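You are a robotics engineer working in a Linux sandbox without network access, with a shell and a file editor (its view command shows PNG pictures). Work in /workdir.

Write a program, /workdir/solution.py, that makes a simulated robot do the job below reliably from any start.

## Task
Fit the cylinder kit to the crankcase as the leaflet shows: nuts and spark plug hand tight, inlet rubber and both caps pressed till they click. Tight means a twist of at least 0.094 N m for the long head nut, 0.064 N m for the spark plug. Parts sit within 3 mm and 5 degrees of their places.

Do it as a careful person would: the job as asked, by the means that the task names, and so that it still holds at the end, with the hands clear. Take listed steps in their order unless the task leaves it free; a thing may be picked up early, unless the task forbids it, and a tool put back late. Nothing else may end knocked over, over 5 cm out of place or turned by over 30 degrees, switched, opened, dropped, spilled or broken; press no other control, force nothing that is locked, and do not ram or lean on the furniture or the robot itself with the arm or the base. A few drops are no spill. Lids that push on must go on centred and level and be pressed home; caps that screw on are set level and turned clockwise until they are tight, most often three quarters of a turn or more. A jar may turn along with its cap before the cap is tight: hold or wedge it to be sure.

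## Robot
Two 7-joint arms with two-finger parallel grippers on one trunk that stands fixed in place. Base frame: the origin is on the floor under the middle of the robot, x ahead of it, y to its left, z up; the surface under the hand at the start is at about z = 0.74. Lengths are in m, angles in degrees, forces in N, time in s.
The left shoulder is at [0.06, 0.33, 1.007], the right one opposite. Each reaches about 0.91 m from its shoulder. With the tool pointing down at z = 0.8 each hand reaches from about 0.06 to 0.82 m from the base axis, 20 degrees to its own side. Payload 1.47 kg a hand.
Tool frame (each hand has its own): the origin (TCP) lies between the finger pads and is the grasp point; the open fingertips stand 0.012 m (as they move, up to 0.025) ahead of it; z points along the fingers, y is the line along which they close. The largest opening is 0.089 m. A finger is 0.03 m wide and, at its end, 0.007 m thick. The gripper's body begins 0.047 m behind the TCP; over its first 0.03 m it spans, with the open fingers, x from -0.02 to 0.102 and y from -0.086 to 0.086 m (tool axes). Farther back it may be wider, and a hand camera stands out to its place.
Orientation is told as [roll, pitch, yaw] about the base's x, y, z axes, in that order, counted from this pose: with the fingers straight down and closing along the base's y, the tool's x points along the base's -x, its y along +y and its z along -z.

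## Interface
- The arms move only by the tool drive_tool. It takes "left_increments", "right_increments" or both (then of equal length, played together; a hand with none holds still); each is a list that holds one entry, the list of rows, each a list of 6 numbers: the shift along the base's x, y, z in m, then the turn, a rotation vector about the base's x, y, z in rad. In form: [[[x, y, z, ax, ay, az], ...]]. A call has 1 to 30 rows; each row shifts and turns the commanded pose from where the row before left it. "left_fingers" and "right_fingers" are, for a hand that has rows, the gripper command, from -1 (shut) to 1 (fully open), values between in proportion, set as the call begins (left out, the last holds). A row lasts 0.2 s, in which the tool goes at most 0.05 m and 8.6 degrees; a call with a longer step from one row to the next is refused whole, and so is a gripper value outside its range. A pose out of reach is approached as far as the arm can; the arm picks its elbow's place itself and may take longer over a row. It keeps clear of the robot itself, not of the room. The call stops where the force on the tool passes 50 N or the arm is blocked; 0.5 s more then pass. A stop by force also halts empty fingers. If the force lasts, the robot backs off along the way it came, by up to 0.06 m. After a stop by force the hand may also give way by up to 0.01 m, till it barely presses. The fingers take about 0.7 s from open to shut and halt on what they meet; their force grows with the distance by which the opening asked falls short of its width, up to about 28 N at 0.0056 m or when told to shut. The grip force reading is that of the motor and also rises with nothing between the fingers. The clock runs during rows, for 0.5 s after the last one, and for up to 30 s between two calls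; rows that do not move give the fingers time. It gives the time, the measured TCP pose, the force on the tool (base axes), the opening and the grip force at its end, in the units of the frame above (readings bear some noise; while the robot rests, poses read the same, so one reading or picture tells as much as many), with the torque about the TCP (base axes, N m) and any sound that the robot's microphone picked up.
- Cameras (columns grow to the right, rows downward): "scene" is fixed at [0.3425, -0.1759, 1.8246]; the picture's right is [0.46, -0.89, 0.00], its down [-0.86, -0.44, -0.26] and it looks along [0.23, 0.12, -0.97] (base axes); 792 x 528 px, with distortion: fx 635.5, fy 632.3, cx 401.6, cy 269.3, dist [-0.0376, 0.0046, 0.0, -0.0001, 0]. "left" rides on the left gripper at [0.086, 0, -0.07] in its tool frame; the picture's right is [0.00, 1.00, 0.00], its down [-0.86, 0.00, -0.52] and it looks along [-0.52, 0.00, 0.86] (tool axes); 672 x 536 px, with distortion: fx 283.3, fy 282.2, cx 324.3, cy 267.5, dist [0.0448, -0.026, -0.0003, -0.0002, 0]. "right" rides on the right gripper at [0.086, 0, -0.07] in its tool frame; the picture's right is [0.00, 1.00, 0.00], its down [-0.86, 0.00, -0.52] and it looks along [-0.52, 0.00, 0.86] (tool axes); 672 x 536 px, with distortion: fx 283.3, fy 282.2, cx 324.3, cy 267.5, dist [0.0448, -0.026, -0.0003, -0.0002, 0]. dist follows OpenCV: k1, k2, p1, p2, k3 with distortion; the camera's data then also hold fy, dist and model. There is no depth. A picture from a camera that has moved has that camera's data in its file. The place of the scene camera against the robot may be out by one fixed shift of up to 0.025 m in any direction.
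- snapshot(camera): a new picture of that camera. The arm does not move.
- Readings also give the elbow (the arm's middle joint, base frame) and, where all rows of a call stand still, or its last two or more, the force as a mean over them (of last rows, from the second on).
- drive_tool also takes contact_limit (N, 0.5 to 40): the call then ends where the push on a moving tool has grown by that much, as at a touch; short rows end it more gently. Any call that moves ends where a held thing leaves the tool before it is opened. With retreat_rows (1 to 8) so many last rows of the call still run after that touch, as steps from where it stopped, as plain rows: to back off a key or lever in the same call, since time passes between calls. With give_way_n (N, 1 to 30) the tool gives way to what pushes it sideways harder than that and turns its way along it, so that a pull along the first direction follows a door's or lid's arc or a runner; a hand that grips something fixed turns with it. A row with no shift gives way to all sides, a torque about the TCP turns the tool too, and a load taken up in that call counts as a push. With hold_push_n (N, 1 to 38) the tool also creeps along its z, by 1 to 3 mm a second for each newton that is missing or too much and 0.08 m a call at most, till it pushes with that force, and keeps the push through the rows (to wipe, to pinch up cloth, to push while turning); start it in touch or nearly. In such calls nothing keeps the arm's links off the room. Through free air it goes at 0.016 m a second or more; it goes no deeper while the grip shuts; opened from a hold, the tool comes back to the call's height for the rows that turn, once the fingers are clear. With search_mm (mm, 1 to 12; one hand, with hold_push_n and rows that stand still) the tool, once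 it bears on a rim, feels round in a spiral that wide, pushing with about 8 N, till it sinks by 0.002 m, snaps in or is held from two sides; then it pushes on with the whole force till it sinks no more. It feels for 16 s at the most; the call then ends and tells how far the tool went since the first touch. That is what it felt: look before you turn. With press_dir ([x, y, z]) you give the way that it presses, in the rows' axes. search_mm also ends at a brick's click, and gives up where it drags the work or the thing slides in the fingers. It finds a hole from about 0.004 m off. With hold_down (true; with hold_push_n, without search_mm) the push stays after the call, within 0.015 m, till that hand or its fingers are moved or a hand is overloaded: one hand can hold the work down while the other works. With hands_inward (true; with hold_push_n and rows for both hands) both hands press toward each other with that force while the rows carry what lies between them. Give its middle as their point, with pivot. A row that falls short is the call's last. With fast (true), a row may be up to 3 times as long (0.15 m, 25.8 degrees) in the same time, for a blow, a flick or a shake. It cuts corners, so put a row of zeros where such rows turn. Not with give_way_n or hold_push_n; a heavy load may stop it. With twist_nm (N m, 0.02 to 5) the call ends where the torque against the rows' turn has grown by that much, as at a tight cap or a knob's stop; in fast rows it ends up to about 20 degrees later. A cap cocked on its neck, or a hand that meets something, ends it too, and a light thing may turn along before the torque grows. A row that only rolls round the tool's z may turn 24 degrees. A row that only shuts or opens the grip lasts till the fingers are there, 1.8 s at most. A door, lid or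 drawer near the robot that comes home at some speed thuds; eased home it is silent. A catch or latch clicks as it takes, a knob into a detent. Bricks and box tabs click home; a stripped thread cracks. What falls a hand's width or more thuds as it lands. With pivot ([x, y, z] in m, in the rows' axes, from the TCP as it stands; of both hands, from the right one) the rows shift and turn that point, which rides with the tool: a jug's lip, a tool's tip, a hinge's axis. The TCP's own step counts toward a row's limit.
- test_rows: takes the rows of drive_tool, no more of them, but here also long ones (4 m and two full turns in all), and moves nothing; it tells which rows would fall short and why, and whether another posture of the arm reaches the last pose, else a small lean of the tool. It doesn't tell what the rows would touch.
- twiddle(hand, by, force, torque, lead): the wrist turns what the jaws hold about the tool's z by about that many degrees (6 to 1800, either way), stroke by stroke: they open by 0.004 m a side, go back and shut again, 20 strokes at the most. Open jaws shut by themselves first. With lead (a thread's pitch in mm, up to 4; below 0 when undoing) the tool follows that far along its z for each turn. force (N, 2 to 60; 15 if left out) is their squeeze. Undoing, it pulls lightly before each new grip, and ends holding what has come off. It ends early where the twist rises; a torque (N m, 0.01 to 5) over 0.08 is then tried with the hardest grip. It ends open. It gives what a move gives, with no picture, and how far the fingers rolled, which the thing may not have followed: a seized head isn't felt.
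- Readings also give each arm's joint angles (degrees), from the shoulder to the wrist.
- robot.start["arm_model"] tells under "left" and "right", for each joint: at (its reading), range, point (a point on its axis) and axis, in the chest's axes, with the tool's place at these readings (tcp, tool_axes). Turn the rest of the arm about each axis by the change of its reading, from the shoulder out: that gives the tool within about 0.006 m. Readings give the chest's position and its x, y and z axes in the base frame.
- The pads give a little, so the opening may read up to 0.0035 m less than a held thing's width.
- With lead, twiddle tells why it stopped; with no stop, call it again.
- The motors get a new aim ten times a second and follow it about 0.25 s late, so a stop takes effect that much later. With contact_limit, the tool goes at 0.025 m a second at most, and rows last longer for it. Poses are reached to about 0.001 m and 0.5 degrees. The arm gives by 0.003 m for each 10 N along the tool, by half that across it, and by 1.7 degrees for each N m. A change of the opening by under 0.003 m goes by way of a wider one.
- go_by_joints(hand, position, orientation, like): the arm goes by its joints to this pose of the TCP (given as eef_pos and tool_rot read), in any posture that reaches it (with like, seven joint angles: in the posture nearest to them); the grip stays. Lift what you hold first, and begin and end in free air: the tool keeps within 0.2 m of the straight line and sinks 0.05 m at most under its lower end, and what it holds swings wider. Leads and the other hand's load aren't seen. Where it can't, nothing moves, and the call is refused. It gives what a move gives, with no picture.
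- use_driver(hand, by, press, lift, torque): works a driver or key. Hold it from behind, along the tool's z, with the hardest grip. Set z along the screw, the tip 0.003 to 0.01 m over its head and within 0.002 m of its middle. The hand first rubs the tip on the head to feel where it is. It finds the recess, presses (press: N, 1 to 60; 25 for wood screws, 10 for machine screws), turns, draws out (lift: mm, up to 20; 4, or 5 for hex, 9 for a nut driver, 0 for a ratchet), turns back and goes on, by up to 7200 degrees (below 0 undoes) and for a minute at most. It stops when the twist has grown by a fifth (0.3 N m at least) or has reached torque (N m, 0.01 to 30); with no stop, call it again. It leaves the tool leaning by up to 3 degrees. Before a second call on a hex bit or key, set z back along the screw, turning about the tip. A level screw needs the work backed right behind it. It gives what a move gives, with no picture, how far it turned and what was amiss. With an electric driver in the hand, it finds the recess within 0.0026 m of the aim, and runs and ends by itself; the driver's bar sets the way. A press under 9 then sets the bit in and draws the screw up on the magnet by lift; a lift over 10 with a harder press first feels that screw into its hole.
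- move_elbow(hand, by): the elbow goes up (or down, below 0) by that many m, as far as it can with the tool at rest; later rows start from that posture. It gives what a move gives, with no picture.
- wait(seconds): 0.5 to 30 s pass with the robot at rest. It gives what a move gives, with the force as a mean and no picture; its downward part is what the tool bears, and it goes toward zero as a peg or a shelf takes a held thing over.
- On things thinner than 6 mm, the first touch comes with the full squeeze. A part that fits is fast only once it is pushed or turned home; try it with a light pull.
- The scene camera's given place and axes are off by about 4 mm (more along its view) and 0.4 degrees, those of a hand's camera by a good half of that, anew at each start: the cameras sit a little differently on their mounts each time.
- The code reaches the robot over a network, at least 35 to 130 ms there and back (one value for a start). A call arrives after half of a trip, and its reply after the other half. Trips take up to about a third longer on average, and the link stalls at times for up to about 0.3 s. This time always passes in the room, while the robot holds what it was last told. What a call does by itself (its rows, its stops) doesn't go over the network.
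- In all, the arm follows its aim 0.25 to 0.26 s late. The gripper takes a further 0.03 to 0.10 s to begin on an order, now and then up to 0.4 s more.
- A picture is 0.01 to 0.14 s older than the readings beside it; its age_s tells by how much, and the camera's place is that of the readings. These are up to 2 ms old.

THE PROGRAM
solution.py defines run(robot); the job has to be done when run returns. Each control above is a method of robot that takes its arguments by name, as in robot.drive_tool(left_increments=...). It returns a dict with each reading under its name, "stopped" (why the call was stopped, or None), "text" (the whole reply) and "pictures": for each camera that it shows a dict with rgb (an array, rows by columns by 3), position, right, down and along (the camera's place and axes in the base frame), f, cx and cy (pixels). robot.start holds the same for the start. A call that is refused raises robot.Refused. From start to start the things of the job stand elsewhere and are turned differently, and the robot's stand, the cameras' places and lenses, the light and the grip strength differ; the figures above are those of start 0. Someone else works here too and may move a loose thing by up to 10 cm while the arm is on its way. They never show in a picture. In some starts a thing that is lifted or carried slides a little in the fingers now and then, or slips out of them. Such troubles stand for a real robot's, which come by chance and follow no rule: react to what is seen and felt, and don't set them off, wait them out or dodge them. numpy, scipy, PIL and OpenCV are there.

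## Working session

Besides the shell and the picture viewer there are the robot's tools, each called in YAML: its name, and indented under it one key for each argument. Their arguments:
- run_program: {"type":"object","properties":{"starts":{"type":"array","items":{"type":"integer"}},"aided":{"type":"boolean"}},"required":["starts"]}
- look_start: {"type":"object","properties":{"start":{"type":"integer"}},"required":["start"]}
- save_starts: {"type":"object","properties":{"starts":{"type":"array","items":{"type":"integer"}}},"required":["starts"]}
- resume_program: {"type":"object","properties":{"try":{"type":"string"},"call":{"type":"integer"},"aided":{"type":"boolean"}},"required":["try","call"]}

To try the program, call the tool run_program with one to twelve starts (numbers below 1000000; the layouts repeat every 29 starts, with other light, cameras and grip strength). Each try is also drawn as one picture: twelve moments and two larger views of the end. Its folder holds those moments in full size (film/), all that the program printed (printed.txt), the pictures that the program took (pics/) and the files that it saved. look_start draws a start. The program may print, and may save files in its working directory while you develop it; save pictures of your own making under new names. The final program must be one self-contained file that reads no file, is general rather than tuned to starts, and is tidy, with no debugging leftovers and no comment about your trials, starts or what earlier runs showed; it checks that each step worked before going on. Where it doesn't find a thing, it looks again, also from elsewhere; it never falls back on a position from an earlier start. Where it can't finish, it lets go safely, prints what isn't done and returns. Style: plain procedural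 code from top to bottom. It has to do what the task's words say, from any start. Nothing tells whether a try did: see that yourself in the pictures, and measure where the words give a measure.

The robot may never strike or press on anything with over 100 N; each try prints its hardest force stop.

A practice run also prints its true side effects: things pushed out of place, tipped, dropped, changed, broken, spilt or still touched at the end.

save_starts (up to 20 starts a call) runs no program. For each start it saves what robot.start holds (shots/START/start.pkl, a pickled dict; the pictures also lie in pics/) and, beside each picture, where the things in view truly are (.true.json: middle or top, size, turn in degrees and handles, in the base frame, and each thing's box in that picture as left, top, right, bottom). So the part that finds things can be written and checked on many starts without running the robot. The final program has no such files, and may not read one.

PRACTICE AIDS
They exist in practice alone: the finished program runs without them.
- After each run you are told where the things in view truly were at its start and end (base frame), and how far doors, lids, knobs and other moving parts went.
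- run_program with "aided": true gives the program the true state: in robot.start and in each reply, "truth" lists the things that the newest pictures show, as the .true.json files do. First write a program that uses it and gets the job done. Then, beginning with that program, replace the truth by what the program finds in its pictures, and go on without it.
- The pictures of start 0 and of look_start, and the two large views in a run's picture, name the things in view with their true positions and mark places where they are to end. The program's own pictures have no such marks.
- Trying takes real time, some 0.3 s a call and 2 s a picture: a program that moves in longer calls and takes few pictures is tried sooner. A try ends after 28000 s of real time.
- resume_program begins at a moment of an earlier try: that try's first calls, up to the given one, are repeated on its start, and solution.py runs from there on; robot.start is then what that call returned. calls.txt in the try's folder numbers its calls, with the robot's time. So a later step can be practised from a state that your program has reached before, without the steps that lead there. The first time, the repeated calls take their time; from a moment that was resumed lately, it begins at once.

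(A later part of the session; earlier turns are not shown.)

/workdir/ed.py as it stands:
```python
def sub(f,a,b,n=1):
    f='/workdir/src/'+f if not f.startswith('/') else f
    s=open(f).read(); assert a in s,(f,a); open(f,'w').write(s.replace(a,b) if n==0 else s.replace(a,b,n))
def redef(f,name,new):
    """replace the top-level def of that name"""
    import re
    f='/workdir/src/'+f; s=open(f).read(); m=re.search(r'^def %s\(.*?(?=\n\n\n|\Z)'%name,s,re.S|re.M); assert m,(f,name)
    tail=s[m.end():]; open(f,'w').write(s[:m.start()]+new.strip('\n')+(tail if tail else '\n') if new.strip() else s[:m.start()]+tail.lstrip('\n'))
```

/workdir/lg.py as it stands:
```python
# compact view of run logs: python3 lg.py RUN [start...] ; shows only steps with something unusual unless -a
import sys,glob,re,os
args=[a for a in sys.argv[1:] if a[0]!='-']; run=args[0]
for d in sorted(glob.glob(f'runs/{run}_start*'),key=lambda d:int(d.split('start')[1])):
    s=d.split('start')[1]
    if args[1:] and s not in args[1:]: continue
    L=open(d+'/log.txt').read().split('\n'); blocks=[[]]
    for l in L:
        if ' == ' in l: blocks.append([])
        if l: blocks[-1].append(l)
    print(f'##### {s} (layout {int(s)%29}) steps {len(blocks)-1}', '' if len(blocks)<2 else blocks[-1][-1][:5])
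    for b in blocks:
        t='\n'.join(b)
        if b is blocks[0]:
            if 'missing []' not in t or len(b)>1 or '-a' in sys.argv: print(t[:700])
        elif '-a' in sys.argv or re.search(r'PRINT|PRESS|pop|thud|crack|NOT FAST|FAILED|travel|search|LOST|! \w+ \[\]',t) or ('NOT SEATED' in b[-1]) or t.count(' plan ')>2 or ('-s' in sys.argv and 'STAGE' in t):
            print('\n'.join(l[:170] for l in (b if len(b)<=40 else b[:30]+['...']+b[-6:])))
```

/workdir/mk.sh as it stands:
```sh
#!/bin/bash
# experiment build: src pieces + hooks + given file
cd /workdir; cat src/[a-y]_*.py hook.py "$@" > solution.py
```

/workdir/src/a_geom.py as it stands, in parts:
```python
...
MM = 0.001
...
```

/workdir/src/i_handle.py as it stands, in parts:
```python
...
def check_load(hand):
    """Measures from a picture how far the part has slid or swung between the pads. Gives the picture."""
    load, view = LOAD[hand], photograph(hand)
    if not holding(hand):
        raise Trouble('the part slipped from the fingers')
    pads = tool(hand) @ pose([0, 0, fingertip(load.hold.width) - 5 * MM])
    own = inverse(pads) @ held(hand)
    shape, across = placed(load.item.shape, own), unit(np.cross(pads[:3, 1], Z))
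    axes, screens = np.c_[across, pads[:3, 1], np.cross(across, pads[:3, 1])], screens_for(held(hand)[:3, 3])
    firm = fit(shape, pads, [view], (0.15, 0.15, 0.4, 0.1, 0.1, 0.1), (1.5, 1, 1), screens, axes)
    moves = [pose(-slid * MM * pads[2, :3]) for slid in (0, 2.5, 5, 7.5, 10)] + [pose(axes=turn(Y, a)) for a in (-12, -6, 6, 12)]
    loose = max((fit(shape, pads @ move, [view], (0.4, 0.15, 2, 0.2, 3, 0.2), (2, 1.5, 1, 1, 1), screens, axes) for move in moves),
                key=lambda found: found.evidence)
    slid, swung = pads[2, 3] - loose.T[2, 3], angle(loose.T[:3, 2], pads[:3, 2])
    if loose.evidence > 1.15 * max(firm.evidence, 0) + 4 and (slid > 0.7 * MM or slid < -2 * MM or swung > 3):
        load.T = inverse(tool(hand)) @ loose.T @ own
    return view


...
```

```bash
cd /workdir && export OMP_NUM_THREADS=1 OPENBLAS_NUM_THREADS=1 && python3 - <<'E'
from ed import *
sub('i_handle.py',"""    if loose.evidence > 1.15 * max(firm.evidence, 0) + 4 and (slid > 0.7 * MM or slid < -2 * MM or swung > 3):
""","""    clearer = loose.evidence > 1.15 * max(firm.evidence, 0) + 4 and loose.score > firm.score + 0.15
    if clearer and (slid > 0.7 * MM or slid < -2 * MM or swung > 3):
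""")
E
sed -i 's/^NDROPS=.*/NDROPS=(0,0)/' x9.py; ls w/; time python3 smoke.py 93 && grep -c . /tmp/smoke/log.txt && grep -E "PRINT|STAGE|plan" /tmp/smoke/log.txt | cut -c1-140
```

```text
0.pkl
1.pkl
10.pkl
11.pkl
12.pkl
13.pkl
14.pkl
15.pkl
16.pkl
17.pkl
18.pkl
19.pkl
2.pkl
20.pkl
21.pkl
22.pkl
23.pkl
24.pkl
25.pkl
26.pkl
27.pkl
28.pkl
29.pkl
3.pkl
31.pkl
34.pkl
35.pkl
36.pkl
38.pkl
39.pkl
4.pkl
40.pkl
41.pkl
45.pkl
47.pkl
5.pkl
50.pkl
52.pkl
55.pkl
6.pkl
7.pkl
8.pkl
87.pkl
88.pkl
89.pkl
9.pkl
90.pkl
91.pkl
92.pkl
93.pkl
94.pkl
95.pkl
96.pkl
97.pkl
98.pkl
loads.pk
93 sim time 824.200000000032 calls 580 pics 95
158
  15   plan l hold 1 cost 1.7 tilt 0>0 rise 24
  57   plan l hold 0 cost 1.7 tilt 0>0 rise 24
 103   plan l hold 0 cost 1.2 tilt 0>0 rise 32
 144   plan l hold (270, 35) cost 7.6 tilt 35>55 rise 0
 193   plan l hold 0 cost 0.0 tilt 0>0 rise 2
 234   plan r hold 0 cost 0.8 tilt 6>0 rise 0
 272   plan r hold 0 cost 2.3 tilt 30>30 rise 8
 308   plan r hold 0 cost 2.3 tilt 30>30 rise 8
 345   plan r hold 0 cost 2.3 tilt 30>30 rise 8
 381   plan r hold 0 cost 2.3 tilt 30>30 rise 8
 415   plan r hold 0 cost 0.0 tilt 0>0 rise 0
 454   plan r hold 0 cost 0.1 tilt 0>0 rise 0
 492   plan r hold 0 cost 0.3 tilt 0>0 rise 0
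 532   plan l hold 0 cost 0.6 tilt 0>0 rise 0
 570   plan r hold 1 cost 0.0 tilt 0>0 rise 0
 608   plan r hold 0 cost 0.0 tilt 0>0 rise 0
 676   plan l hold 2 cost 0.8 tilt 15>15 rise 3
 717   plan l hold 14 cost 1.0 tilt 4>35 rise 0
 769   plan l hold 0 cost 0.7 tilt 3>0 rise 0
real	1m19.527s
user	1m17.753s
sys	0m1.061s
```

```bash
cd /workdir && ./mk.sh x9.py
```

```text
(no output)
```

run_program:
  starts: [122,118,108,121]

```text
start 122: the program ran to its end; ended at 1537 s after 754 calls; force stops 0; side effects: none; picture: runs/031_start122/film.png
truly, at the start (base frame, m): crankcase stand middle [0.41, 0.08, 0.833], turned -85.0 degrees; hollow dowel middle [0.562, 0.224, 0.757], turned -48.0 degrees; hollow dowel middle [0.323, 0.207, 0.757], turned -121.0 degrees; green base gasket middle [0.368, 0.26, 0.758], turned -90.0 degrees; cylinder barrel middle [0.531, 0.5, 0.785], turned -20.0 degrees; copper head gasket middle [0.418, 0.374, 0.758], turned -90.0 degrees; cylinder head middle [0.453, -0.382, 0.758], turned -117.0 degrees; head washer middle [0.353, -0.148, 0.758], turned -93.0 degrees; head washer middle [0.351, -0.19, 0.758], turned -93.0 degrees; head washer middle [0.349, -0.232, 0.758], turned -93.0 degrees; head washer middle [0.346, -0.274, 0.758], turned -93.0 degrees; reed valve block middle [0.628, 0.359, 0.756], turned -120.0 degrees; long head nut middle [0.645, -0.35, 0.753], turned -85.0 degrees; long head nut middle [0.306, 0.037, 0.753], turned 129.0 degrees; long head nut middle [0.262, -0.204, 0.753], turned 82.0 degrees; long head nut middle [0.418, -0.227, 0.762], turned 12.0 degrees
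truly, at the end (base frame, m): crankcase stand middle [0.409, 0.081, 0.833], turned -85.0 degrees; green base gasket middle [0.407, 0.109, 0.833], turned -174.0 degrees; cylinder barrel middle [0.397, 0.108, 0.861], turned -84.0 degrees; cylinder head middle [0.407, 0.108, 0.915], turned -86.0 degrees; reed valve block middle [0.414, 0.027, 0.808], turned 95.0 degrees; long head nut middle [0.431, 0.088, 0.936], turned 19.0 degrees; long head nut middle [0.427, 0.134, 0.936], turned -115.0 degrees; long head nut middle [0.386, 0.084, 0.936], turned -160.0 degrees; long head nut middle [0.381, 0.129, 0.936], turned 80.0 degrees; spark plug middle [0.407, 0.108, 0.948], turned 38.0 degrees; red plug cap middle [0.407, 0.108, 0.976], turned -22.0 degrees; inlet rubber middle [0.414, 0.027, 0.838], turned -85.0 degrees; yellow dust cap middle [0.414, 0.027, 0.855], turned -167.0 degrees; cylinder parts board middle [0.453, 0.312, 0.757], turned -90.0 degrees

start 118: the program ran to its end; ended at 1378 s after 736 calls; force stops 0; side effects: none; picture: runs/031_start118/film.png
truly, at the start (base frame, m): crankcase stand middle [0.471, 0.125, 0.833], turned -102.0 degrees; hollow dowel middle [0.404, 0.436, 0.748], turned 95.0 degrees; hollow dowel middle [0.51, 0.508, 0.748], turned -61.0 degrees; green base gasket middle [0.468, 0.31, 0.758], turned -90.0 degrees; cylinder barrel middle [0.68, 0.386, 0.791], turned -83.0 degrees; copper head gasket middle [0.518, 0.424, 0.758], turned -90.0 degrees; cylinder head middle [0.478, -0.258, 0.761], turned -164.0 degrees; head washer middle [0.423, -0.064, 0.758], turned -90.0 degrees; head washer middle [0.423, -0.106, 0.758], turned -90.0 degrees; head washer middle [0.424, -0.148, 0.758], turned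 -90.0 degrees; head washer middle [0.424, -0.19, 0.758], turned -90.0 degrees; reed valve block middle [0.724, 0.479, 0.756], turned 140.0 degrees; long head nut middle [0.462, -0.007, 0.753], turned -90.0 degrees; long head nut middle [0.523, -0.173, 0.762], turned -18.0 degrees; long head nut middle [0.505, -0.034, 0.762], turned 138.0 degrees; long head nut middle [0.663, 0.135, 0.753], turned -13.0 degrees
truly, at the end (base frame, m): crankcase stand middle [0.471, 0.125, 0.833], turned -102.0 degrees; green base gasket middle [0.477, 0.153, 0.833], turned -12.0 degrees; cylinder barrel middle [0.468, 0.155, 0.861], turned -102.0 degrees; cylinder head middle [0.477, 0.153, 0.915], turned -101.0 degrees; reed valve block middle [0.46, 0.073, 0.808], turned -102.0 degrees; long head nut middle [0.504, 0.17, 0.936], turned -117.0 degrees; long head nut middle [0.45, 0.135, 0.936], turned -117.0 degrees; long head nut middle [0.459, 0.18, 0.936], turned 3.0 degrees; spark plug middle [0.477, 0.153, 0.948], turned -84.0 degrees; red plug cap middle [0.477, 0.153, 0.976], turned -166.0 degrees; inlet rubber middle [0.46, 0.072, 0.838], turned 78.0 degrees; yellow dust cap middle [0.46, 0.072, 0.855], turned 177.0 degrees

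start 108: the program ran to its end; ended at 1552 s after 861 calls; force stops 0; side effects: none; picture: runs/031_start108/film.png
truly, at the start (base frame, m): crankcase stand middle [0.561, 0.102, 0.833], turned 39.0 degrees; hollow dowel middle [0.511, 0.477, 0.748], turned 8.0 degrees; hollow dowel middle [0.435, 0.315, 0.748], turned 40.0 degrees; green base gasket middle [0.521, 0.297, 0.758], turned -90.0 degrees; cylinder barrel middle [0.68, 0.332, 0.791], turned -84.0 degrees; copper head gasket middle [0.571, 0.411, 0.758], turned -90.0 degrees; cylinder head middle [0.678, -0.093, 0.768], turned -90.0 degrees; head washer middle [0.495, -0.06, 0.758], turned -90.0 degrees; head washer middle [0.495, -0.102, 0.758], turned -90.0 degrees; head washer middle [0.495, -0.144, 0.758], turned -90.0 degrees; head washer middle [0.495, -0.186, 0.758], turned -90.0 degrees; reed valve block middle [0.61, 0.522, 0.756], turned 154.0 degrees; long head nut middle [0.743, -0.327, 0.753], turned -177.0 degrees; long head nut middle [0.65, -0.239, 0.762], turned 127.0 degrees; long head nut middle [0.572, -0.18, 0.762], turned 162.0 degrees; long head nut middle [0.751, 0.095, 0.753], turned -118.0 degrees
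truly, at the end (base frame, m): crankcase stand middle [0.561, 0.102, 0.833], turned 39.0 degrees; green base gasket middle [0.539, 0.084, 0.833], turned -141.0 degrees; cylinder barrel middle [0.545, 0.077, 0.861], turned 39.0 degrees; cylinder head middle [0.54, 0.085, 0.915], turned -140.0 degrees; head washer middle [0.543, 0.117, 0.917], turned -71.0 degrees; head washer middle [0.536, 0.052, 0.917], turned -176.0 degrees; head washer middle [0.571, 0.081, 0.917], turned -140.0 degrees; reed valve block middle [0.603, 0.136, 0.808], turned -141.0 degrees; long head nut middle [0.536, 0.052, 0.936], turned -51.0 degrees; long head nut middle [0.571, 0.081, 0.936], turned -172.0 degrees; long head nut middle [0.543, 0.117, 0.936], turned -51.0 degrees; long head nut middle [0.507, 0.088, 0.936], turned 128.0 degrees; spark plug middle [0.54, 0.085, 0.948], turned -19.0 degrees; red plug cap middle [0.54, 0.085, 0.976], turned -47.0 degrees; inlet rubber middle [0.603, 0.136, 0.838], turned 39.0 degrees; yellow dust cap middle [0.603, 0.136, 0.855], turned 43.0 degrees

start 121: the program ran to its end; ended at 2638 s after 1517 calls; force stops 0; side effects: none; picture: runs/031_start121/film.png
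truly, at the start (base frame, m): crankcase stand middle [0.633, 0.097, 0.833], turned -86.0 degrees; hollow dowel middle [0.506, 0.399, 0.757], turned -36.0 degrees; hollow dowel middle [0.607, 0.495, 0.748], turned -100.0 degrees; green base gasket middle [0.557, 0.303, 0.758], turned -90.0 degrees; cylinder barrel middle [0.668, 0.275, 0.791], turned 80.0 degrees; copper head gasket middle [0.607, 0.417, 0.758], turned -90.0 degrees; cylinder head middle [0.789, -0.195, 0.758], turned -52.0 degrees; head washer middle [0.495, -0.06, 0.758], turned -90.0 degrees; head washer middle [0.495, -0.102, 0.758], turned -90.0 degrees; head washer middle [0.495, -0.144, 0.758], turned -90.0 degrees; head washer middle [0.495, -0.186, 0.758], turned -90.0 degrees; reed valve block middle [0.724, 0.383, 0.76], turned -16.0 degrees; long head nut middle [0.757, 0.154, 0.753], turned -1.0 degrees; long head nut middle [0.492, 0.017, 0.753], turned 170.0 degrees; long head nut middle [0.517, -0.283, 0.753], turned -106.0 degrees; long head nut middle [0.421, -0.082, 0.753], turned 0.0 degrees
truly, at the end (base frame, m): crankcase stand middle [0.633, 0.097, 0.833], turned -86.0 degrees; cylinder barrel middle [0.622, 0.124, 0.861], turned -85.0 degrees; cylinder head middle [0.632, 0.125, 0.915], turned -86.0 degrees; head washer middle [0.607, 0.146, 0.917], turned 138.0 degrees; head washer middle [0.61, 0.1, 0.917], turned -91.0 degrees; head washer middle [0.653, 0.15, 0.917], turned -85.0 degrees; reed valve block middle [0.638, 0.043, 0.808], turned -86.0 degrees; long head nut middle [0.652, 0.149, 0.936], turned 19.0 degrees; long head nut middle [0.656, 0.103, 0.936], turned -176.0 degrees; long head nut middle [0.61, 0.1, 0.936], turned -176.0 degrees; long head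 nut middle [0.607, 0.146, 0.936], turned 4.0 degrees; spark plug middle [0.632, 0.125, 0.948], turned 124.0 degrees; red plug cap middle [0.632, 0.125, 0.976], turned 155.0 degrees; inlet rubber middle [0.638, 0.044, 0.838], turned 95.0 degrees; yellow dust cap middle [0.638, 0.044, 0.855], turned 84.0 degrees
```

```bash
cd /workdir && python3 lg.py 031 -s
```

```text
##### 108 (layout 21) steps 19 1545 
   0 will drop set()
 100 survey crank 0.72 leafl 0.88 left  0.51 right 0.53 | cap 74 cap 70 rubb 61 bloc 60 barr 67 head 48 wash 74 gask 68 gask 66 wash 57 wash 56 wash 48 dowe 56 dowe 52 nut 47 nut 39 nut 38 nut 28 plug 42 | missing [] | L-R [-0.   0.   0.5  0. ]
 397 == 4 head gasket call 230
 404   look gasket l #53 was 0.68 now 0.80 [571.2 411.2 756.7] y-0 t0.0 moved [-0.4  0.5 -0.4] 
 404   plan l hold 0 cost 0.1 tilt 0>0 rise 3
 416   take #54 still 0.74 w 62.1
 416 PRINT head gasket: the fingers missed the head gasket; trying again
 423   look gasket l #56 was 0.80 now 0.79 [570.9 417.8 756.7] y-0 t0.0 moved [-0.2  6.5  0. ] 
 423   plan l hold 0 cost 1.1 tilt 0>0 rise 3
 434   take #57 still 0.75 w 54.8 shift [ 0.  -0.1  0.1] off [ 0.2 -1.3 -0.1]
 445    lower 6  [-0.8  0.6 22. ] F [-0.7  0.   0.1]
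 446    lower 1  [-0.9  0.4 21. ] F [ 0.  -0.2  0. ]
 451    lower 18  [-1.1  0.   3.8] F [ 0.4 -0.7  1.9]
 460    centre 8 [ 0.2 -0.9  3.8] F [ 0.7 -0.8  0.1]
 463   sight #59 n1 0.66 [-0.1  0.3 -0.4] tilt 1.1 ok
 557 == 7 washer call 347
 564   look washer l #73 was 0.48 now 0.49 [ 494.9 -102.1  757.7] y-0 t0.0 moved [-0.1 -0.2  1.1] 
 564   plan l hold 0 cost 2.3 tilt 30>30 rise 8
 578   take #74 still 0.51 w 22.7
 578 PRINT washer: the fingers met something on their way to the washer; trying again
 593   look washer r #76 was 0.49 now 0.68 [ 495.2 -102.1  757.1] y-0 t0.0 moved [ 0.3 -0.  -0.6] 
 593   plan r hold 1 cost 2.4 tilt 30>30 rise 8
 605   take #77 still 0.53 w 14.1 shift [-0.1  0.1 -0.2] off [ 0.2 -0.4 -0.2]
 616    lower 2 STOP [ 1.4  0.7 10.1] F [-0.6 -0.1 -0.4]
 634    feel [-0.4 -1.1  7.1] F [-2.3  8.1  2.7] 
 637   sight #79 n1 0.30 [ 0.  -0.1  2.9] tilt 0.2 NOT SEATED
 645   sight #81 n3 0.47 [-0.3 -0.2  0.5] tilt 1.1 ok
 948 == 13 nut call 563
 961   look nut l #116 was 0.47 now 0.54 [751.5  93.9 740. ] y33 t0.0 moved [ 0.4 -1.5 -0.1] 
 961   plan l hold 2 cost 2.8 tilt 15>15 STAGE [592.  -82.  748.4] y60 t0.0
 978   take #117 still 0.41 w 13.1 shift [-0.1  1.1 -0. ] off [-0.6 -0.6 -0.1]
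 990    lower 8 STOP [  21.8 -162.6 -172.6] F [ 0.  -0.4 -0.1]
1005   look nut r #120 was 1.00 now 0.47 [593.4 -81.8 749. ] y0 t0.0 moved [ 0.1 -0.1 -0. ] 
1005   plan r hold 0 cost 0.0 tilt 0>0 rise 0
1016   take #121 still 0.32 w 12.7 shift [-0. -0.  0.] off [ 0.5 -0.   0. ]
1022   load #122 SLID [-0.5  0.   2.8 -1.1] w 12.7
1028    lower 7 STOP [-0.4  0.1  0.5] F [-0.6  0.2 -0.4]
1054    twiddle 360.0 4  z 131.3
1057   sight #123 n1 0.47 [ 0.1 -0.2 -0.5] tilt 0.3 ok
1057 == 14 spark plug call 620
1078   look k plug l #125 was 0.42 LOST
1094   search near views 126 129 missing ['spark plug']
1144   search spark plug views 130 141 missing []
1160   look k plug r #143 was 0.40 now 0.36 [ 490.9 -274.8  753.6] y5 t98.1 moved [ 0.  -0.3 -0.1] 
1160   plan r hold (180, -45) cost 7.7 tilt 45>53 STAGE [592.  -82.  748.4] y135 t0.0
1182   take #144 still 0.40 w 11.9 shift [-0.5  0.1 -0.2] off [-0.2 -0.3  0.1]
1198    lower 8  [  84.6 -169.5 -171.8] F [0.1 0.  2.9]
1210   look k plug r #147 was 1.00 now 0.33 [590.7 -81.  749.1] y138 t0.0 moved [-0.7  0.6 -0.6] 
1210   plan r hold 3 cost 0.0 tilt 0>0 rise 0
1223   take #148 still 0.32 w 12.1 shift [-0.2 -0.1 -0.1] off [ 0.3 -0.1 -0.1]
1232    lower 5  [-1.   0.   7.3] F [ 0.1 -0.9 -0.3]
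1233    lower 1  [-1.   0.   7.5] F [-0.7  0.1  0.4]
1302    twiddle 1240.0 8  z 146.7
1345    twiddle 434.0 5 the twist at the wrist rose to the torque asked for z 145.1
1348   sight #150 n1 0.38 [-0.3  0.3  0.8] tilt 1.0 ok
1357   sight #152 n3 0.41 [-0.1  0.4  0. ] tilt 0.6 ok
##### 118 (layout 2) steps 19 1369 
   0 will drop set()
 105 survey crank 0.66 leafl 0.84 left  0.53 right 0.57 | cap 76 cap 56 rubb 49 bloc 48 barr 58 head 43 wash 67 gask 60 gask 59 wash 58 wash 47 wash 45 dowe 53 nut 50 nut 45 nut 43 dowe 36 nut 28 plug 35 | missing [] | L-R [-0.   0.1 -0.2 -0. ]
1054 == 15 plug cap call 561
1078   look ug cap r #113 was 0.56 now 0.61 [675.  -79.8 750.7] y6 t90.0 moved [ 1.3 -0.   0.4] 
1078   plan r hold (90, 8) cost 14.3 tilt 8>8 STAGE [583.9  28.4 750.3] y66 t90.0
1104   take #114 still 0.55 w 20.7 shift [-0.  -0.2 -0.3] off [ 0.  -0.6  0.1]
1116    lower 8 STOP [ 106.8 -124.9 -166.3] F [0.1 0.5 0.8]
1138   look ug cap l #117 was 1.00 now 0.62 [583.1  28.2 750.3] y-125 t90.0 moved [-1.1  0.7  0.1] 
1138   plan l hold 5 cost 2.9 tilt 35>55 rise 0
1159   take #118 still 0.68 w 20.5 shift [ 0.1 -0.2 -0. ] off [0.8 0.8 0.1]
1174    lower 6  [-0.9  0.3 24.3] F [1.3 0.  0.8]
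1176    lower 9  [-0.1  0.2 16.1] F [1.  0.4 0.2]
1181    lower 19  [0.5 0.4 1.2] F [-1.1  0.4  8.7]
1183    ! drive_tool ['heard: snap'] 
1183    lower 6  [1.  0.2 0. ] F [-3.  -1.2 17.3]
1187   sight #120 n1 0.69 [ 0.4 -0.2 -0.1] tilt 0.4 ok
1276 == 18 inlet cap call 676
1287   look et cap l #132 was 0.76 now 0.78 [712.2 132.6 740. ] y3 t0.0 moved [-0.3 -0.3 -0.9] 
1287   plan l hold 0 cost 1.2 tilt 0>0 rise 0
1302   take #133 still 0.73 w 34.7 shift [0.  0.3 0.4] off [-0.7  0.1  0.1]
1312    lower 6  [-0.3 -0.1  5.9] F [-0.1  0.7  0.3]
1314    lower 8  [ 0.7 -0.3  1.6] F [-2.9  0.9  8.9]
1316    ! drive_tool ['heard: snap, pop'] 
1316    lower 6  [ 1.  -0.8 -2. ] F [-5.2  2.3 13.8]
1318    lower 6  [ 1.5 -1.  -8.2] F [-5.1  3.1 14.2]
1322   NOT FAST
1322   sight #135 n1 0.51 [ 0.7 -0.5  0.6] tilt 1.3 ok
1322   PRESS inlet cap
1335    ! drive_tool ['heard: snap'] stopped in row 21 (left hand): the force on the tool changed by as much as was asked; the commanded pose now l
1335    lower 25 STOP 
1336   PRESS plug cap
1352    lower 25 STOP 
1354   PRESS inlet cap
1369    ! drive_tool ['heard: pop'] stopped in row 24 (left hand): the force on the tool changed by as much as was asked; the commanded pose now l
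1369    lower 25 STOP 
##### 121 (layout 5) steps 19 2629 
   0 will drop set()
 104 survey crank 0.63 leafl 0.84 left  0.54 right 0.65 | cap 73 cap 67 rubb 57 bloc 51 barr 72 head 46 wash 81 wash 74 gask 69 gask 67 wash 67 wash 61 dowe 59 dowe 54 nut 52 nut 51 nut 46 nut 46 plug 47 | missing [] | L-R [-0.2 -0.1  1.2  0.2]
 242 == 2 base gasket call 133
 252   look gasket l #34 was 0.69 now 0.76 [556.7 303.8 756.9] y-0 t0.0 moved [ 0.1  0.3 -0. ] 
 252   plan l hold 0 cost 3.0 tilt 0>0 rise 32
 265   take #35 still 0.66 w 61.3 shift [-0.  -0.3  0.2] off [ 0.6  0.5 -0.1]
 275    lower 6  [-0.1 -0.5 90.2] F [-0.9  0.2 -0.5]
 279    lower 40  [-0.  -1.6 49.9] F [-0.2 -0.2 -0.2]
 284    lower 18  [-0.2 -1.8 31.1] F [-1.3  0.4 -0.1]
 289    centre 4 [ 0.4  0.2 31.7] F [-0.1 -0.1  0.8]
 292   sight #37 n1 0.43 [0.  0.4 4.3] tilt 7.0 NOT SEATED
 300   sight #39 n3 0.40 [0.6 0.5 5.3] tilt 4.5 NOT SEATED
 307   sight #41 n5 0.44 [ 0.4  0.8 10.7] tilt 2.2 NOT SEATED
 317   look gasket l #43 was 0.44 now 0.18 [631.9 125.9 839.4] y-85 t6.6 moved [ 0.3  0.7 -3.1] 
 334   look gasket r #45 was 0.18 LOST
 334   sight #46 n1 0.39 [ 0.3  0.1 12.3] tilt 0.4 NOT SEATED
 338   sight #48 n3 0.39 [ 0.4  0.8 11.5] tilt 0.8 NOT SEATED
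 342   sight #50 n5 0.40 [ 0.5  1.1 10.6] tilt 1.9 NOT SEATED
 361   look gasket l #52 was 0.40 LOST
 361   sight #53 n1 0.43 [0.6 0.8 6.9] tilt 2.2 NOT SEATED
 368   sight #55 n3 0.59 [0.6 0.6 5.7] tilt 8.3 NOT SEATED
 375   sight #57 n5 0.46 [0.5 0.5 5.2] tilt 4.4 NOT SEATED
 395   look gasket r #59 was 0.46 LOST
 395   sight #60 n1 0.37 [-0.1 -0.1 10.8] tilt 1.2 NOT SEATED
 399   sight #62 n3 0.40 [ 0.1  1.1 10. ] tilt 1.9 NOT SEATED
 402   sight #64 n5 0.41 [ 0.2  1.4 10.1] tilt 1.3 NOT SEATED
 419   look gasket l #66 was 0.41 LOST
 419   sight #67 n1 0.44 [0.7 0.6 6. ] tilt 0.9 NOT SEATED
 426   sight #69 n3 0.58 [0.7 0.5 5. ] tilt 8.1 NOT SEATED
 433   sight #71 n5 0.44 [0.6 0.5 5.1] tilt 3.8 NOT SEATED
 451   look gasket r #73 was 0.44 LOST
 451   sight #74 n1 0.36 [ 0.4  0.1 10.1] tilt 2.9 NOT SEATED
...
 850   look gasket r #178 was 0.44 LOST
 850   sight #179 n1 0.38 [ 0.3  0.  11.4] tilt 1.7 NOT SEATED
 854   sight #181 n3 0.37 [ 0.4  0.8 10.3] tilt 2.6 NOT SEATED
 858   sight #183 n5 0.37 [0.7 1.4 9.7] tilt 2.7 NOT SEATED
 874   look gasket l #185 was 0.37 LOST
 874 FAILED STEP base gasket
1358 == 12 nut call 831
1372   look nut r #240 was 0.46 now 0.48 [ 517.2 -283.1  740. ] y47 t0.0 moved [ 0.2  0.3 -0.1] 
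1372   plan r hold 0 cost 2.0 tilt 0>0 STAGE [504.  46. 740.] y105 t0.0
1385   take #241 still 0.47 w 12.6 shift [ 0. -0. -0.] off [ 0.8 -0.5  0.1]
1400    lower 8 STOP [-103.8  -98.3 -182. ] F [0.  0.1 0.3]
1421   look nut l #244 was 1.00 now 0.43 [503.  48. 740.] y45 t0.0 moved [ 0.3  0.6 -0.1] 
1421   plan l hold 0 cost 0.0 tilt 0>0 rise 0
1434   take #245 still 0.46 w 13.1 shift [-0.  -0.1  0. ] off [ 1.5 -0.6 -0.1]
1446    lower 7 STOP [-0.7  0.3  1.2] F [-1.5  1.5  1.5]
1472    twiddle 360.0 4  z 129.6
1475   sight #247 n1 0.43 [-0.2 -0.1 -0.5] tilt 1.8 ok
1475 == 13 nut call 889
1484   look nut l #249 was 0.46 now 0.53 [755.9 154.8 740.8] y44 t0.0 moved [-0.2  0.5  0.7] 
1484   plan l hold 1 cost 2.9 tilt 15>15 STAGE [448. 190. 740.] y-150 t0.0
1497   take #250 still 0.40 w 14.5 shift [ 0.4 -0.9 -0.8] off [0.5 0.4 0.1]
1511    lower 8 STOP [-162.9   91.  -182.4] F [0.4 0.1 0.7]
1523   look nut l #253 was 1.00 now 0.28 [447.3 190.8 740. ] y-141 t0.0 moved [ 0.  -0.   0.3] 
1523   plan l hold 0 cost 0.0 tilt 0>0 rise 0
1537   take #254 still 0.41 w 13.2 shift [-0.1  0.2 -0. ] off [-1.6 -0.6  0.3]
1549    lower 6 STOP [ 0.2 -0.2  1.1] F [ 0.3 -0.4  1.3]
1576    twiddle 360.0 4  z 129.2
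1579   sight #256 n1 0.39 [-0.1  0.1  0.2] tilt 2.1 ok
1588   sight #258 n3 0.38 [-0.2 -0.1  0.2] tilt 0.2 ok
1588 == 14 spark plug call 949
1600   look k plug r #260 was 0.47 now 0.47 [ 642.  -299.9  740. ] y8 t0.0 moved [ 0.2 -0.2 -0.4] 
1600   plan r hold 2 cost 2.0 tilt 0>0 STAGE [500.  46. 740.] y75 t0.0
1614   take #261 still 0.45 w 12.0 shift [ 0.  -0.1  0. ] off [ 0.6  0.1 -0.1]
1628    lower 8 STOP [-151.4 -102.5 -182. ] F [ 0.4 -0.1  0.7]
1647   look k plug l #264 was 1.00 now 0.49 [500.8  47.3 740.5] y16 t0.0 moved [-0.2  0.6  0.4] 
1647   plan l hold 1 cost 0.0 tilt 0>0 rise 0
1659   take #265 still 0.42 w 11.9 shift [ 0.  -0.2  0.2] off [ 1.   0.2 -0. ]
1669    lower 6  [-0.8 -1.1  7.6] F [0.5 1.7 0.3]
1670    lower 1  [-0.8 -1.1  7.7] F [-0.3  0.9  1. ]
1738    twiddle 1240.0 8  z 146.3
1779    twiddle 371.0 5 the twist at the wrist rose to the torque asked for z 145.3
1783   sight #267 n1 0.42 [-0.6  0.2  1.2] tilt 1.2 ok
1840 == 16 reed block call 1037
1855   look  block l #274 was 0.51 now 0.57 [722.  377.1 764.5] y-16 t54.7 moved [ 0.2  0.8 -0.5] 
1855   plan l hold (90, -18) cost 6.8 tilt 18>37 STAGE [592.  -82.  772.9] y90 t0.0
1870   take #275 still 0.78 w 46.0 shift [ 0.2 -0.3  0. ] off [ 0.1  0.2 -0. ]
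1888    lower 8 STOP [ -39.8 -207.  -176.9] F [0.5 1.1 1.3]
1906   look  block r #278 was 1.00 now 0.73 [592.3 -80.9 773.5] y90 t0.0 moved [-0.3  0.2  0.2] 
1906   plan r hold 2 cost 1.4 tilt 15>15 rise 3
1918   take #279 still 0.69 w 38.0 shift [0.2 0.  0. ] off [-1.2 -0.7  0.2]
1934    lower 7 STOP [ 0.3  1.2 25.9] F [-0.5 -0.8 -0.2]
1940    feel [0.4 0.3 4.5] F [0.3 0.6 1. ]  it sank and bears again, or is held fro
1943   sight #281 n1 0.57 [0.5 0.4 0.5] tilt 0.6 ok
1992 == 18 inlet cap call 1125
2004   look et cap r #288 was 0.73 now 0.76 [ 448.1 -239.4  744.7] y12 t15.4 moved [ 0.2  0.3 -0.1] 
2004   plan r hold 1 cost 1.0 tilt 0>15 rise 0
2018   take #289 still 0.70 w 35.2 shift [-0.2 -0.5 -0.3] off [-1.4  0.3  0.1]
2032    lower 6  [-0.7  0.1  5. ] F [0.6 0.4 0.7]
2034    lower 8  [0.1 0.5 1.2] F [-1.9 -1.2  5. ]
2036    lower 6  [-0.2  0.5  0.6] F [-3.5 -2.6  9.9]
2038    ! drive_tool ['heard: snap, pop'] 
2038    lower 6  [ 1.4  1.3 -1.4] F [-4.7 -3.2 14.8]
2042   NOT FAST
2042   sight #291 n1 0.52 [ 0.5 -0.   1.1] tilt 1.0 ok
2042   PRESS inlet cap
2042 PRINT inlet cap: the inlet cap cannot be pressed from above; trying again
2213   search inlet cap views 292 327 missing []
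2231   look et cap l #329 was 0.22 now 0.26 [665.7  86.9 754. ] y3 t16.8 moved [-2.4 24.2 10.3] 
2231 PRINT inlet cap: there is no hold for it; trying again
2250   look et cap l #331 was 0.26 LOST
2268   search near views 332 335 missing ['inlet cap']
2432   search inlet cap views 336 371 missing ['inlet cap']
2602   search inlet cap views 372 407 missing []
2602 FAILED STEP inlet cap
2602   PRESS plug cap
2627    lower 25  
2629   PRESS inlet cap
2629 PRINT Stopped: the inlet cap cannot be pressed from above. Not fitted: 
##### 122 (layout 6) steps 19 1531 
   0 will drop set()
 106 survey crank 0.72 leafl 0.83 left  0.69 right 0.73 | cap 85 cap 68 bloc 63 rubb 48 barr 58 head 54 wash 85 wash 82 wash 74 wash 72 gask 69 gask 67 dowe 60 dowe 57 nut 56 nut 40 nut 40 nut 36 plug 51 | missing [] | L-R [-0.   0.3  0.1 -0.1]
 296 == 3 barrel call 176
 322   look barrel l #41 was 0.58 now 0.46 [519.9 473.  785. ] y84 t90.0 moved [-0.9  0.4 -2.1] 
 322   plan l hold (270, 35) cost 7.6 tilt 35>55 rise 0
 358   take #42 still 0.43 w 84.2 shift [0.1 0.1 0.4] off [1.4 0.6 0.2]
 368   load #43 SLID [ 7.   0.  -0.8 13.1] w 84.2
 368 PRINT barrel: the barrel has swung between the fingers; trying again
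 377   load #44 SLID [ 2.5 -0.  -0.6  4.1] w 84.2
 386    lower 8  [113.7 364.7 -50. ] F [ 0.   0.4 -3.3]
 416   look barrel l #46 was 1.00 now 0.48 [521.  472.9 785.3] y86 t90.0 moved [ 0.4 -0.1  0.9] 
 416   plan l hold (270, 35) cost 8.6 tilt 35>55 rise 0
 452   take #47 still 0.44 w 84.1 shift [0.1 0.1 0.1] off [ 0.9  0.8 -0. ]
 462   load #48 SLID [ 7.7  0.  -0.5 12.9] w 84.1
 462 PRINT barrel: the barrel has swung between the fingers; trying again
 473   load #49 SLID [ 4.9 -0.2 -1.7  7.3] w 84.1
 481    lower 8 STOP [114.3 365.9 -48.3] F [ 0.3 -0.3 -6.4]
 511   look barrel l #51 was 1.00 now 0.48 [521.1 473.8 785.5] y67 t90.0 moved [-0.1 -0.4 -0.3] 
 511   plan l hold (270, 35) cost 10.2 tilt 35>55 rise 0
 546   take #52 still 0.41 w 84.1 shift [0.1 0.1 0.1] off [ 0.3  0.9 -0.2]
 559    lower 18 STOP [  0.2   0.5 104.7] F [-0.1  0.6 -3.2]
 568    feel [ 0.2 -4.1 60.3] F [ 0.4 -0.6 -4.8] 
 572    lower 45  [-0.1 -3.5 15.7] F [ 1.3  1.9 -2.8]
 576    lower 18 STOP [-0.4 -3.1  5. ] F [ 0.2  0.9 -3. ]
 593    feel [-0.8 -5.4  3.9] F [-0.2  3.3  2.6] 
 594    lower 6 STOP [-0.7 -5.5  3.7] F [ 2.7  1.7 -4.2]
 611    feel [-0.5 -5.7  3. ] F [10.   1.  -5.3] 
 616   sight #54 n1 0.31 [-0.2  0.  -0.3] tilt 0.2 ok
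 626   sight #56 n3 0.60 [-0.8 -0.4  0.2] tilt 0.5 ok
```

```bash
cd /workdir && grep -l pop runs/*/log.txt runs/*/printed.txt 2>/dev/null; for f in runs/02[457]_start*/log.txt runs/031_start*/log.txt; do if grep -q "== 17" $f; then echo "## $f"; awk '/== 1[578]/{p=1} /== 16/{p=0} p' $f | grep -E "==|plan|lower|heard|PRESS|sight" | cut -c1-120 | awk '/==/{printf "\n%s %s: ",$4,$5; next} /plan/{printf "[%s %s] ",$3,$9; next} /lower/{$1="";$2="";$3=""; printf "%s |",$0; next} /heard/{gsub(/.*heard:/,""); printf " <%s> ",$1 $2; next} /PRESS/{printf " PRESS "}' | tr -s ' ' ; echo; fi; done
```

```text
runs/024_start31/log.txt
runs/031_start118/log.txt
runs/031_start121/log.txt
## runs/024_start31/log.txt

plug cap: [r 1>90] [-0.5 -0.1 23.5] F [-0.4 -0.8 -0.3] | [-0.6 -0.1 20.4] F [-0.2 0.5 -0.6] | [-0.3 0.2 0.6] F [1.2 1. 3.7] | <snap']> [-0.3 0.6 -0.2] F [-0.5 -0.4 10.8] |
inlet rubber: [l 15>15] STOP [ 1.5 -0.7 4.7] F [-0.4 -0.1 0.1] | <snap']stopped> [ 0.1 0.9 -0.1] F [-1.5 -0.3 4. ] |
inlet cap: [l 0>0] [-0.2 -0.5 3.3] F [ 0.7 -0.7 0.7] | STOP [ 0.3 -0.4 1.8] F [-2. 0.6 1.7] | <snap,pop']> [ 0.7 -0.5 -0. ] F [-0.6 0.6 4.6] |
## runs/024_start38/log.txt

plug cap: [l 0>0] [ 0.2 -0.2 23.9] F [ 0.5 0.5 -0.3] | [ 0.3 0.3 18.5] F [-0.1 0.1 0.4] | [ 0.6 -0.1 0.8] F [-1.5 1.2 5.8] | <snap']> [ 0.4 0.4 -0.7] F [-3.4 3.5 11.4] |
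inlet rubber: [l 15>15] [ 0.2 -0.8 1.1] F [-1.9 0.5 2.9] | <snap']> [-0.4 -0.5 -0. ] F [-3.5 0.9 6.3] |
inlet cap: [l 0>0] [ 0.2 -0. 3. ] F [-1.3 0.4 0.6] | [ 0.4 -0.4 0.8] F [-0.7 -0.7 3.5] | <snap']> [ 0.3 -0.2 -1.6] F [-5. 1.4 10.2] |
## runs/025_start59/log.txt

plug cap: [r 0>0] [-0.4 0.1 24.2] F [ 0.4 1. -0.6] | [-0. -0. 15.4] F [-0.6 -0.1 -0.6] | [0.2 0. 1.2] F [-1.1 -0.5 4.2] | <snap']> [ 0.1 -0.5 0. ] F [-4.7 -3. 11.4] |
inlet rubber: [l 15>15] [-0. -0.2 2.8] F [-0.6 -0.2 0.1] | <snap']> [-0.2 -0.6 0.7] F [-2.8 1.3 6. ] |
inlet cap: 
## runs/027_start100/log.txt

plug cap: [r 0>0] [-1.3 1.4 24.5] F [-0.3 -0.6 -0.7] | [-1.3 1.1 16.6] F [-0.1 -1.2 2. ] | [-0.6 1.1 -1.2] F [ 0.5 -0.6 3. ] | <snap']> [-0.3 0.7 -2.3] F [-0.5 -1.6 8.8] |
inlet rubber: [l 17>35] STOP [ 0. -0.8 6.9] F [-0.1 0.6 0.5] | STOP [124.4 240.3 -72.8] F [-0.4 -0.2 -0.5] |[l 9>15] [0.1 0.4 2.7] F [ 1.3 -1.9 0.9] | <snap']> [ 0.4 -0.1 1.5] F [-1.4 -0.5 8. ] |
inlet cap: [r 10>15] [-0.5 0.2 5.7] F [0. 0.4 1. ] | [0.3 0.7 1.4] F [-1.5 -0.2 5. ] | <snap']> [0.2 0.5 0.3] F [-3.2 -2.5 10.9] |
## runs/027_start101/log.txt

plug cap: [r 0>0] [-0. -0.5 25.1] F [ 1. -0.1 -0.4] | [ 0.3 -0.6 15.6] F [-1.1 1.2 0.2] | [ 0.5 -0.2 1. ] F [-0.7 1.4 6. ] | <snap']> [ 0.4 -0. -0.1] F [-5.1 -2. 12.9] |
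inlet rubber: [l 15>15] [-0.1 -0. 1.7] F [-0.4 0.6 -0.9] | <snap']> [-0.3 -0.3 0.4] F [-3.4 3. 5.5] |
inlet cap: [r 0>0] [-0.7 -0.1 6. ] F [-0.3 0.6 0.9] | [-0.1 0.3 0.7] F [-2.2 0. 4.9] | <snap']> [-0.1 -0.1 -0.5] F [-4.2 -3.1 11.4] |
## runs/027_start102/log.txt

plug cap: [r 15>15] [ 0.1 -0.2 25.2] F [ 0.5 0.3 -0.8] | [ 0.3 -0.3 15.8] F [ 0.2 -0.1 -0.6] | [ 0.5 -0.3 0.2] F [-0.6 1.3 2.1] | [ 1. 0.2 -0.1] F [-3.3 -0.7 10.4] | <snap']> [ 1.3 0.6 -0.9] F [-5.8 -2.1 13.5] |
inlet rubber: [l 15>15] [ 0.1 -0.2 1.6] F [0.2 0.1 1. ] | <snap']> [ 0.1 -0.3 0.2] F [-1. 1.1 4.3] |
inlet cap: [r 0>0] [-0.5 -0.1 6.5] F [1.2 0.1 0.3] | [0.4 0.4 1.3] F [-3.1 -1.9 8.7] | <snap']> [0. 0.3 0.3] F [-6. -4.8 14.8] |
## runs/027_start103/log.txt

plug cap: [r 0>0] [-0.2 0.2 24.9] F [0.1 0.9 0.1] | [-0.7 -0.1 15.2] F [1.1 0.3 0.5] | [0.1 0.5 1.1] F [-1.2 -1. 6.3] | <snap']> [ 0.2 0.5 -0.1] F [-2.3 -3.5 12.3] |
inlet rubber: [l 20>15] STOP [0.3 0.1 5.9] F [-0.6 0.6 -0.4] | <snap']stopped> 
inlet cap: [r 0>0] [-0.6 0.6 5.2] F [ 0.1 -1.4 0. ] | [-0.2 0.8 0.9] F [-0.7 -1.1 4.4] | <snap']> [-0.1 0.6 -1.3] F [-3.9 -5.8 12.6] |
## runs/031_start108/log.txt

plug cap: [r 0>0] [ 0.2 0.3 24.6] F [-0.5 0.4 0. ] | [-0.8 0. 15.9] F [2.1 0.9 0.4] | [0.1 0.6 1.3] F [0.2 0.8 3.3] | [0.4 0.8 1.1] F [-1.4 -1.5 9.8] | <snap']> [0.5 0.8 0.3] F [-4. -5. 17.5] |
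inlet rubber: [l 15>15] STOP [ 1.9 -1.9 6.4] F [0.2 0.8 0.1] | <snap']stopped> 
inlet cap: [l 15>15] [0.7 1. 6.1] F [ 0.1 -1.3 0.1] | [1.2 0.5 1.6] F [-2.2 0. 7. ] | <snap']> [0.7 0.4 0.1] F [-7.7 2.5 14.7] |
## runs/031_start118/log.txt

plug cap: [r tilt] STOP [ 106.8 -124.9 -166.3] F [0.1 0.5 0.8] |[l 35>55] [-0.9 0.3 24.3] F [1.3 0. 0.8] | [-0.1 0.2 16.1] F [1. 0.4 0.2] | [0.5 0.4 1.2] F [-1.1 0.4 8.7] | <snap']> [1. 0.2 0. ] F [-3. -1.2 17.3] |
inlet rubber: [l 15>15] <snap']> [0.1 0.1 0.7] F [ 1.6 -0.6 -3.2] | [0.2 0.2 0.7] F [-1.7 1.7 3.2] |
inlet cap: [l 0>0] [-0.3 -0.1 5.9] F [-0.1 0.7 0.3] | [ 0.7 -0.3 1.6] F [-2.9 0.9 8.9] | <snap,pop']> [ 1. -0.8 -2. ] F [-5.2 2.3 13.8] | [ 1.5 -1. -8.2] F [-5.1 3.1 14.2] | PRESS <snap']stopped> STOP | PRESS STOP | PRESS <pop']stopped> STOP |
## runs/031_start121/log.txt

plug cap: [r 15>15] [ 0.9 0.2 24.9] F [-0.6 0.5 0.3] | [ 0.4 0.3 20.4] F [-1.7 -1.1 4.1] | STOP [ 0.1 -0.1 2. ] F [-0.8 -0.1 0.3] | [ 0.2 -0. 1.7] F [-2.3 -1. 5.6] | <snap']> [ 0.2 -0.1 0.5] F [-7.8 -5.7 13.1] |
inlet rubber: [l 15>15] [0.1 0.2 3.2] F [ 0.4 -0.5 -0.1] | <snap']> [-0.1 0.1 0.4] F [-2.4 0.3 6.4] |
inlet cap: [r 0>15] [-0.7 0.1 5. ] F [0.6 0.4 0.7] | [0.1 0.5 1.2] F [-1.9 -1.2 5. ] | [-0.2 0.5 0.6] F [-3.5 -2.6 9.9] | <snap,pop']> [ 1.4 1.3 -1.4] F [-4.7 -3.2 14.8] | PRESS PRESS | PRESS 
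## runs/031_start122/log.txt

plug cap: [r 0>0] [-0.4 -0.9 25.6] F [ 0.4 -0.3 -0.7] | [ 0.1 -0.8 14.5] F [-0.6 0.9 -1.2] | [-0.2 0.1 1.1] F [0.3 1.1 1.5] | <snap']> [-0.1 0.1 -0.1] F [-1.4 -2.7 11.7] |
inlet rubber: [l 4>35] [-0.3 -0.4 2.9] F [0.1 0.1 0.4] | <snap']> [ 0. -0.1 0.4] F [-2. 2.3 7.7] |
inlet cap: [l 0>0] [-1.4 -0.6 8.2] F [1.1 1.3 3.4] | [-0.4 -0.3 -0.5] F [1.3 0.1 7.1] | <snap']> [-0. -0.3 -3.6] F [-3.7 2.8 14.3] |
```

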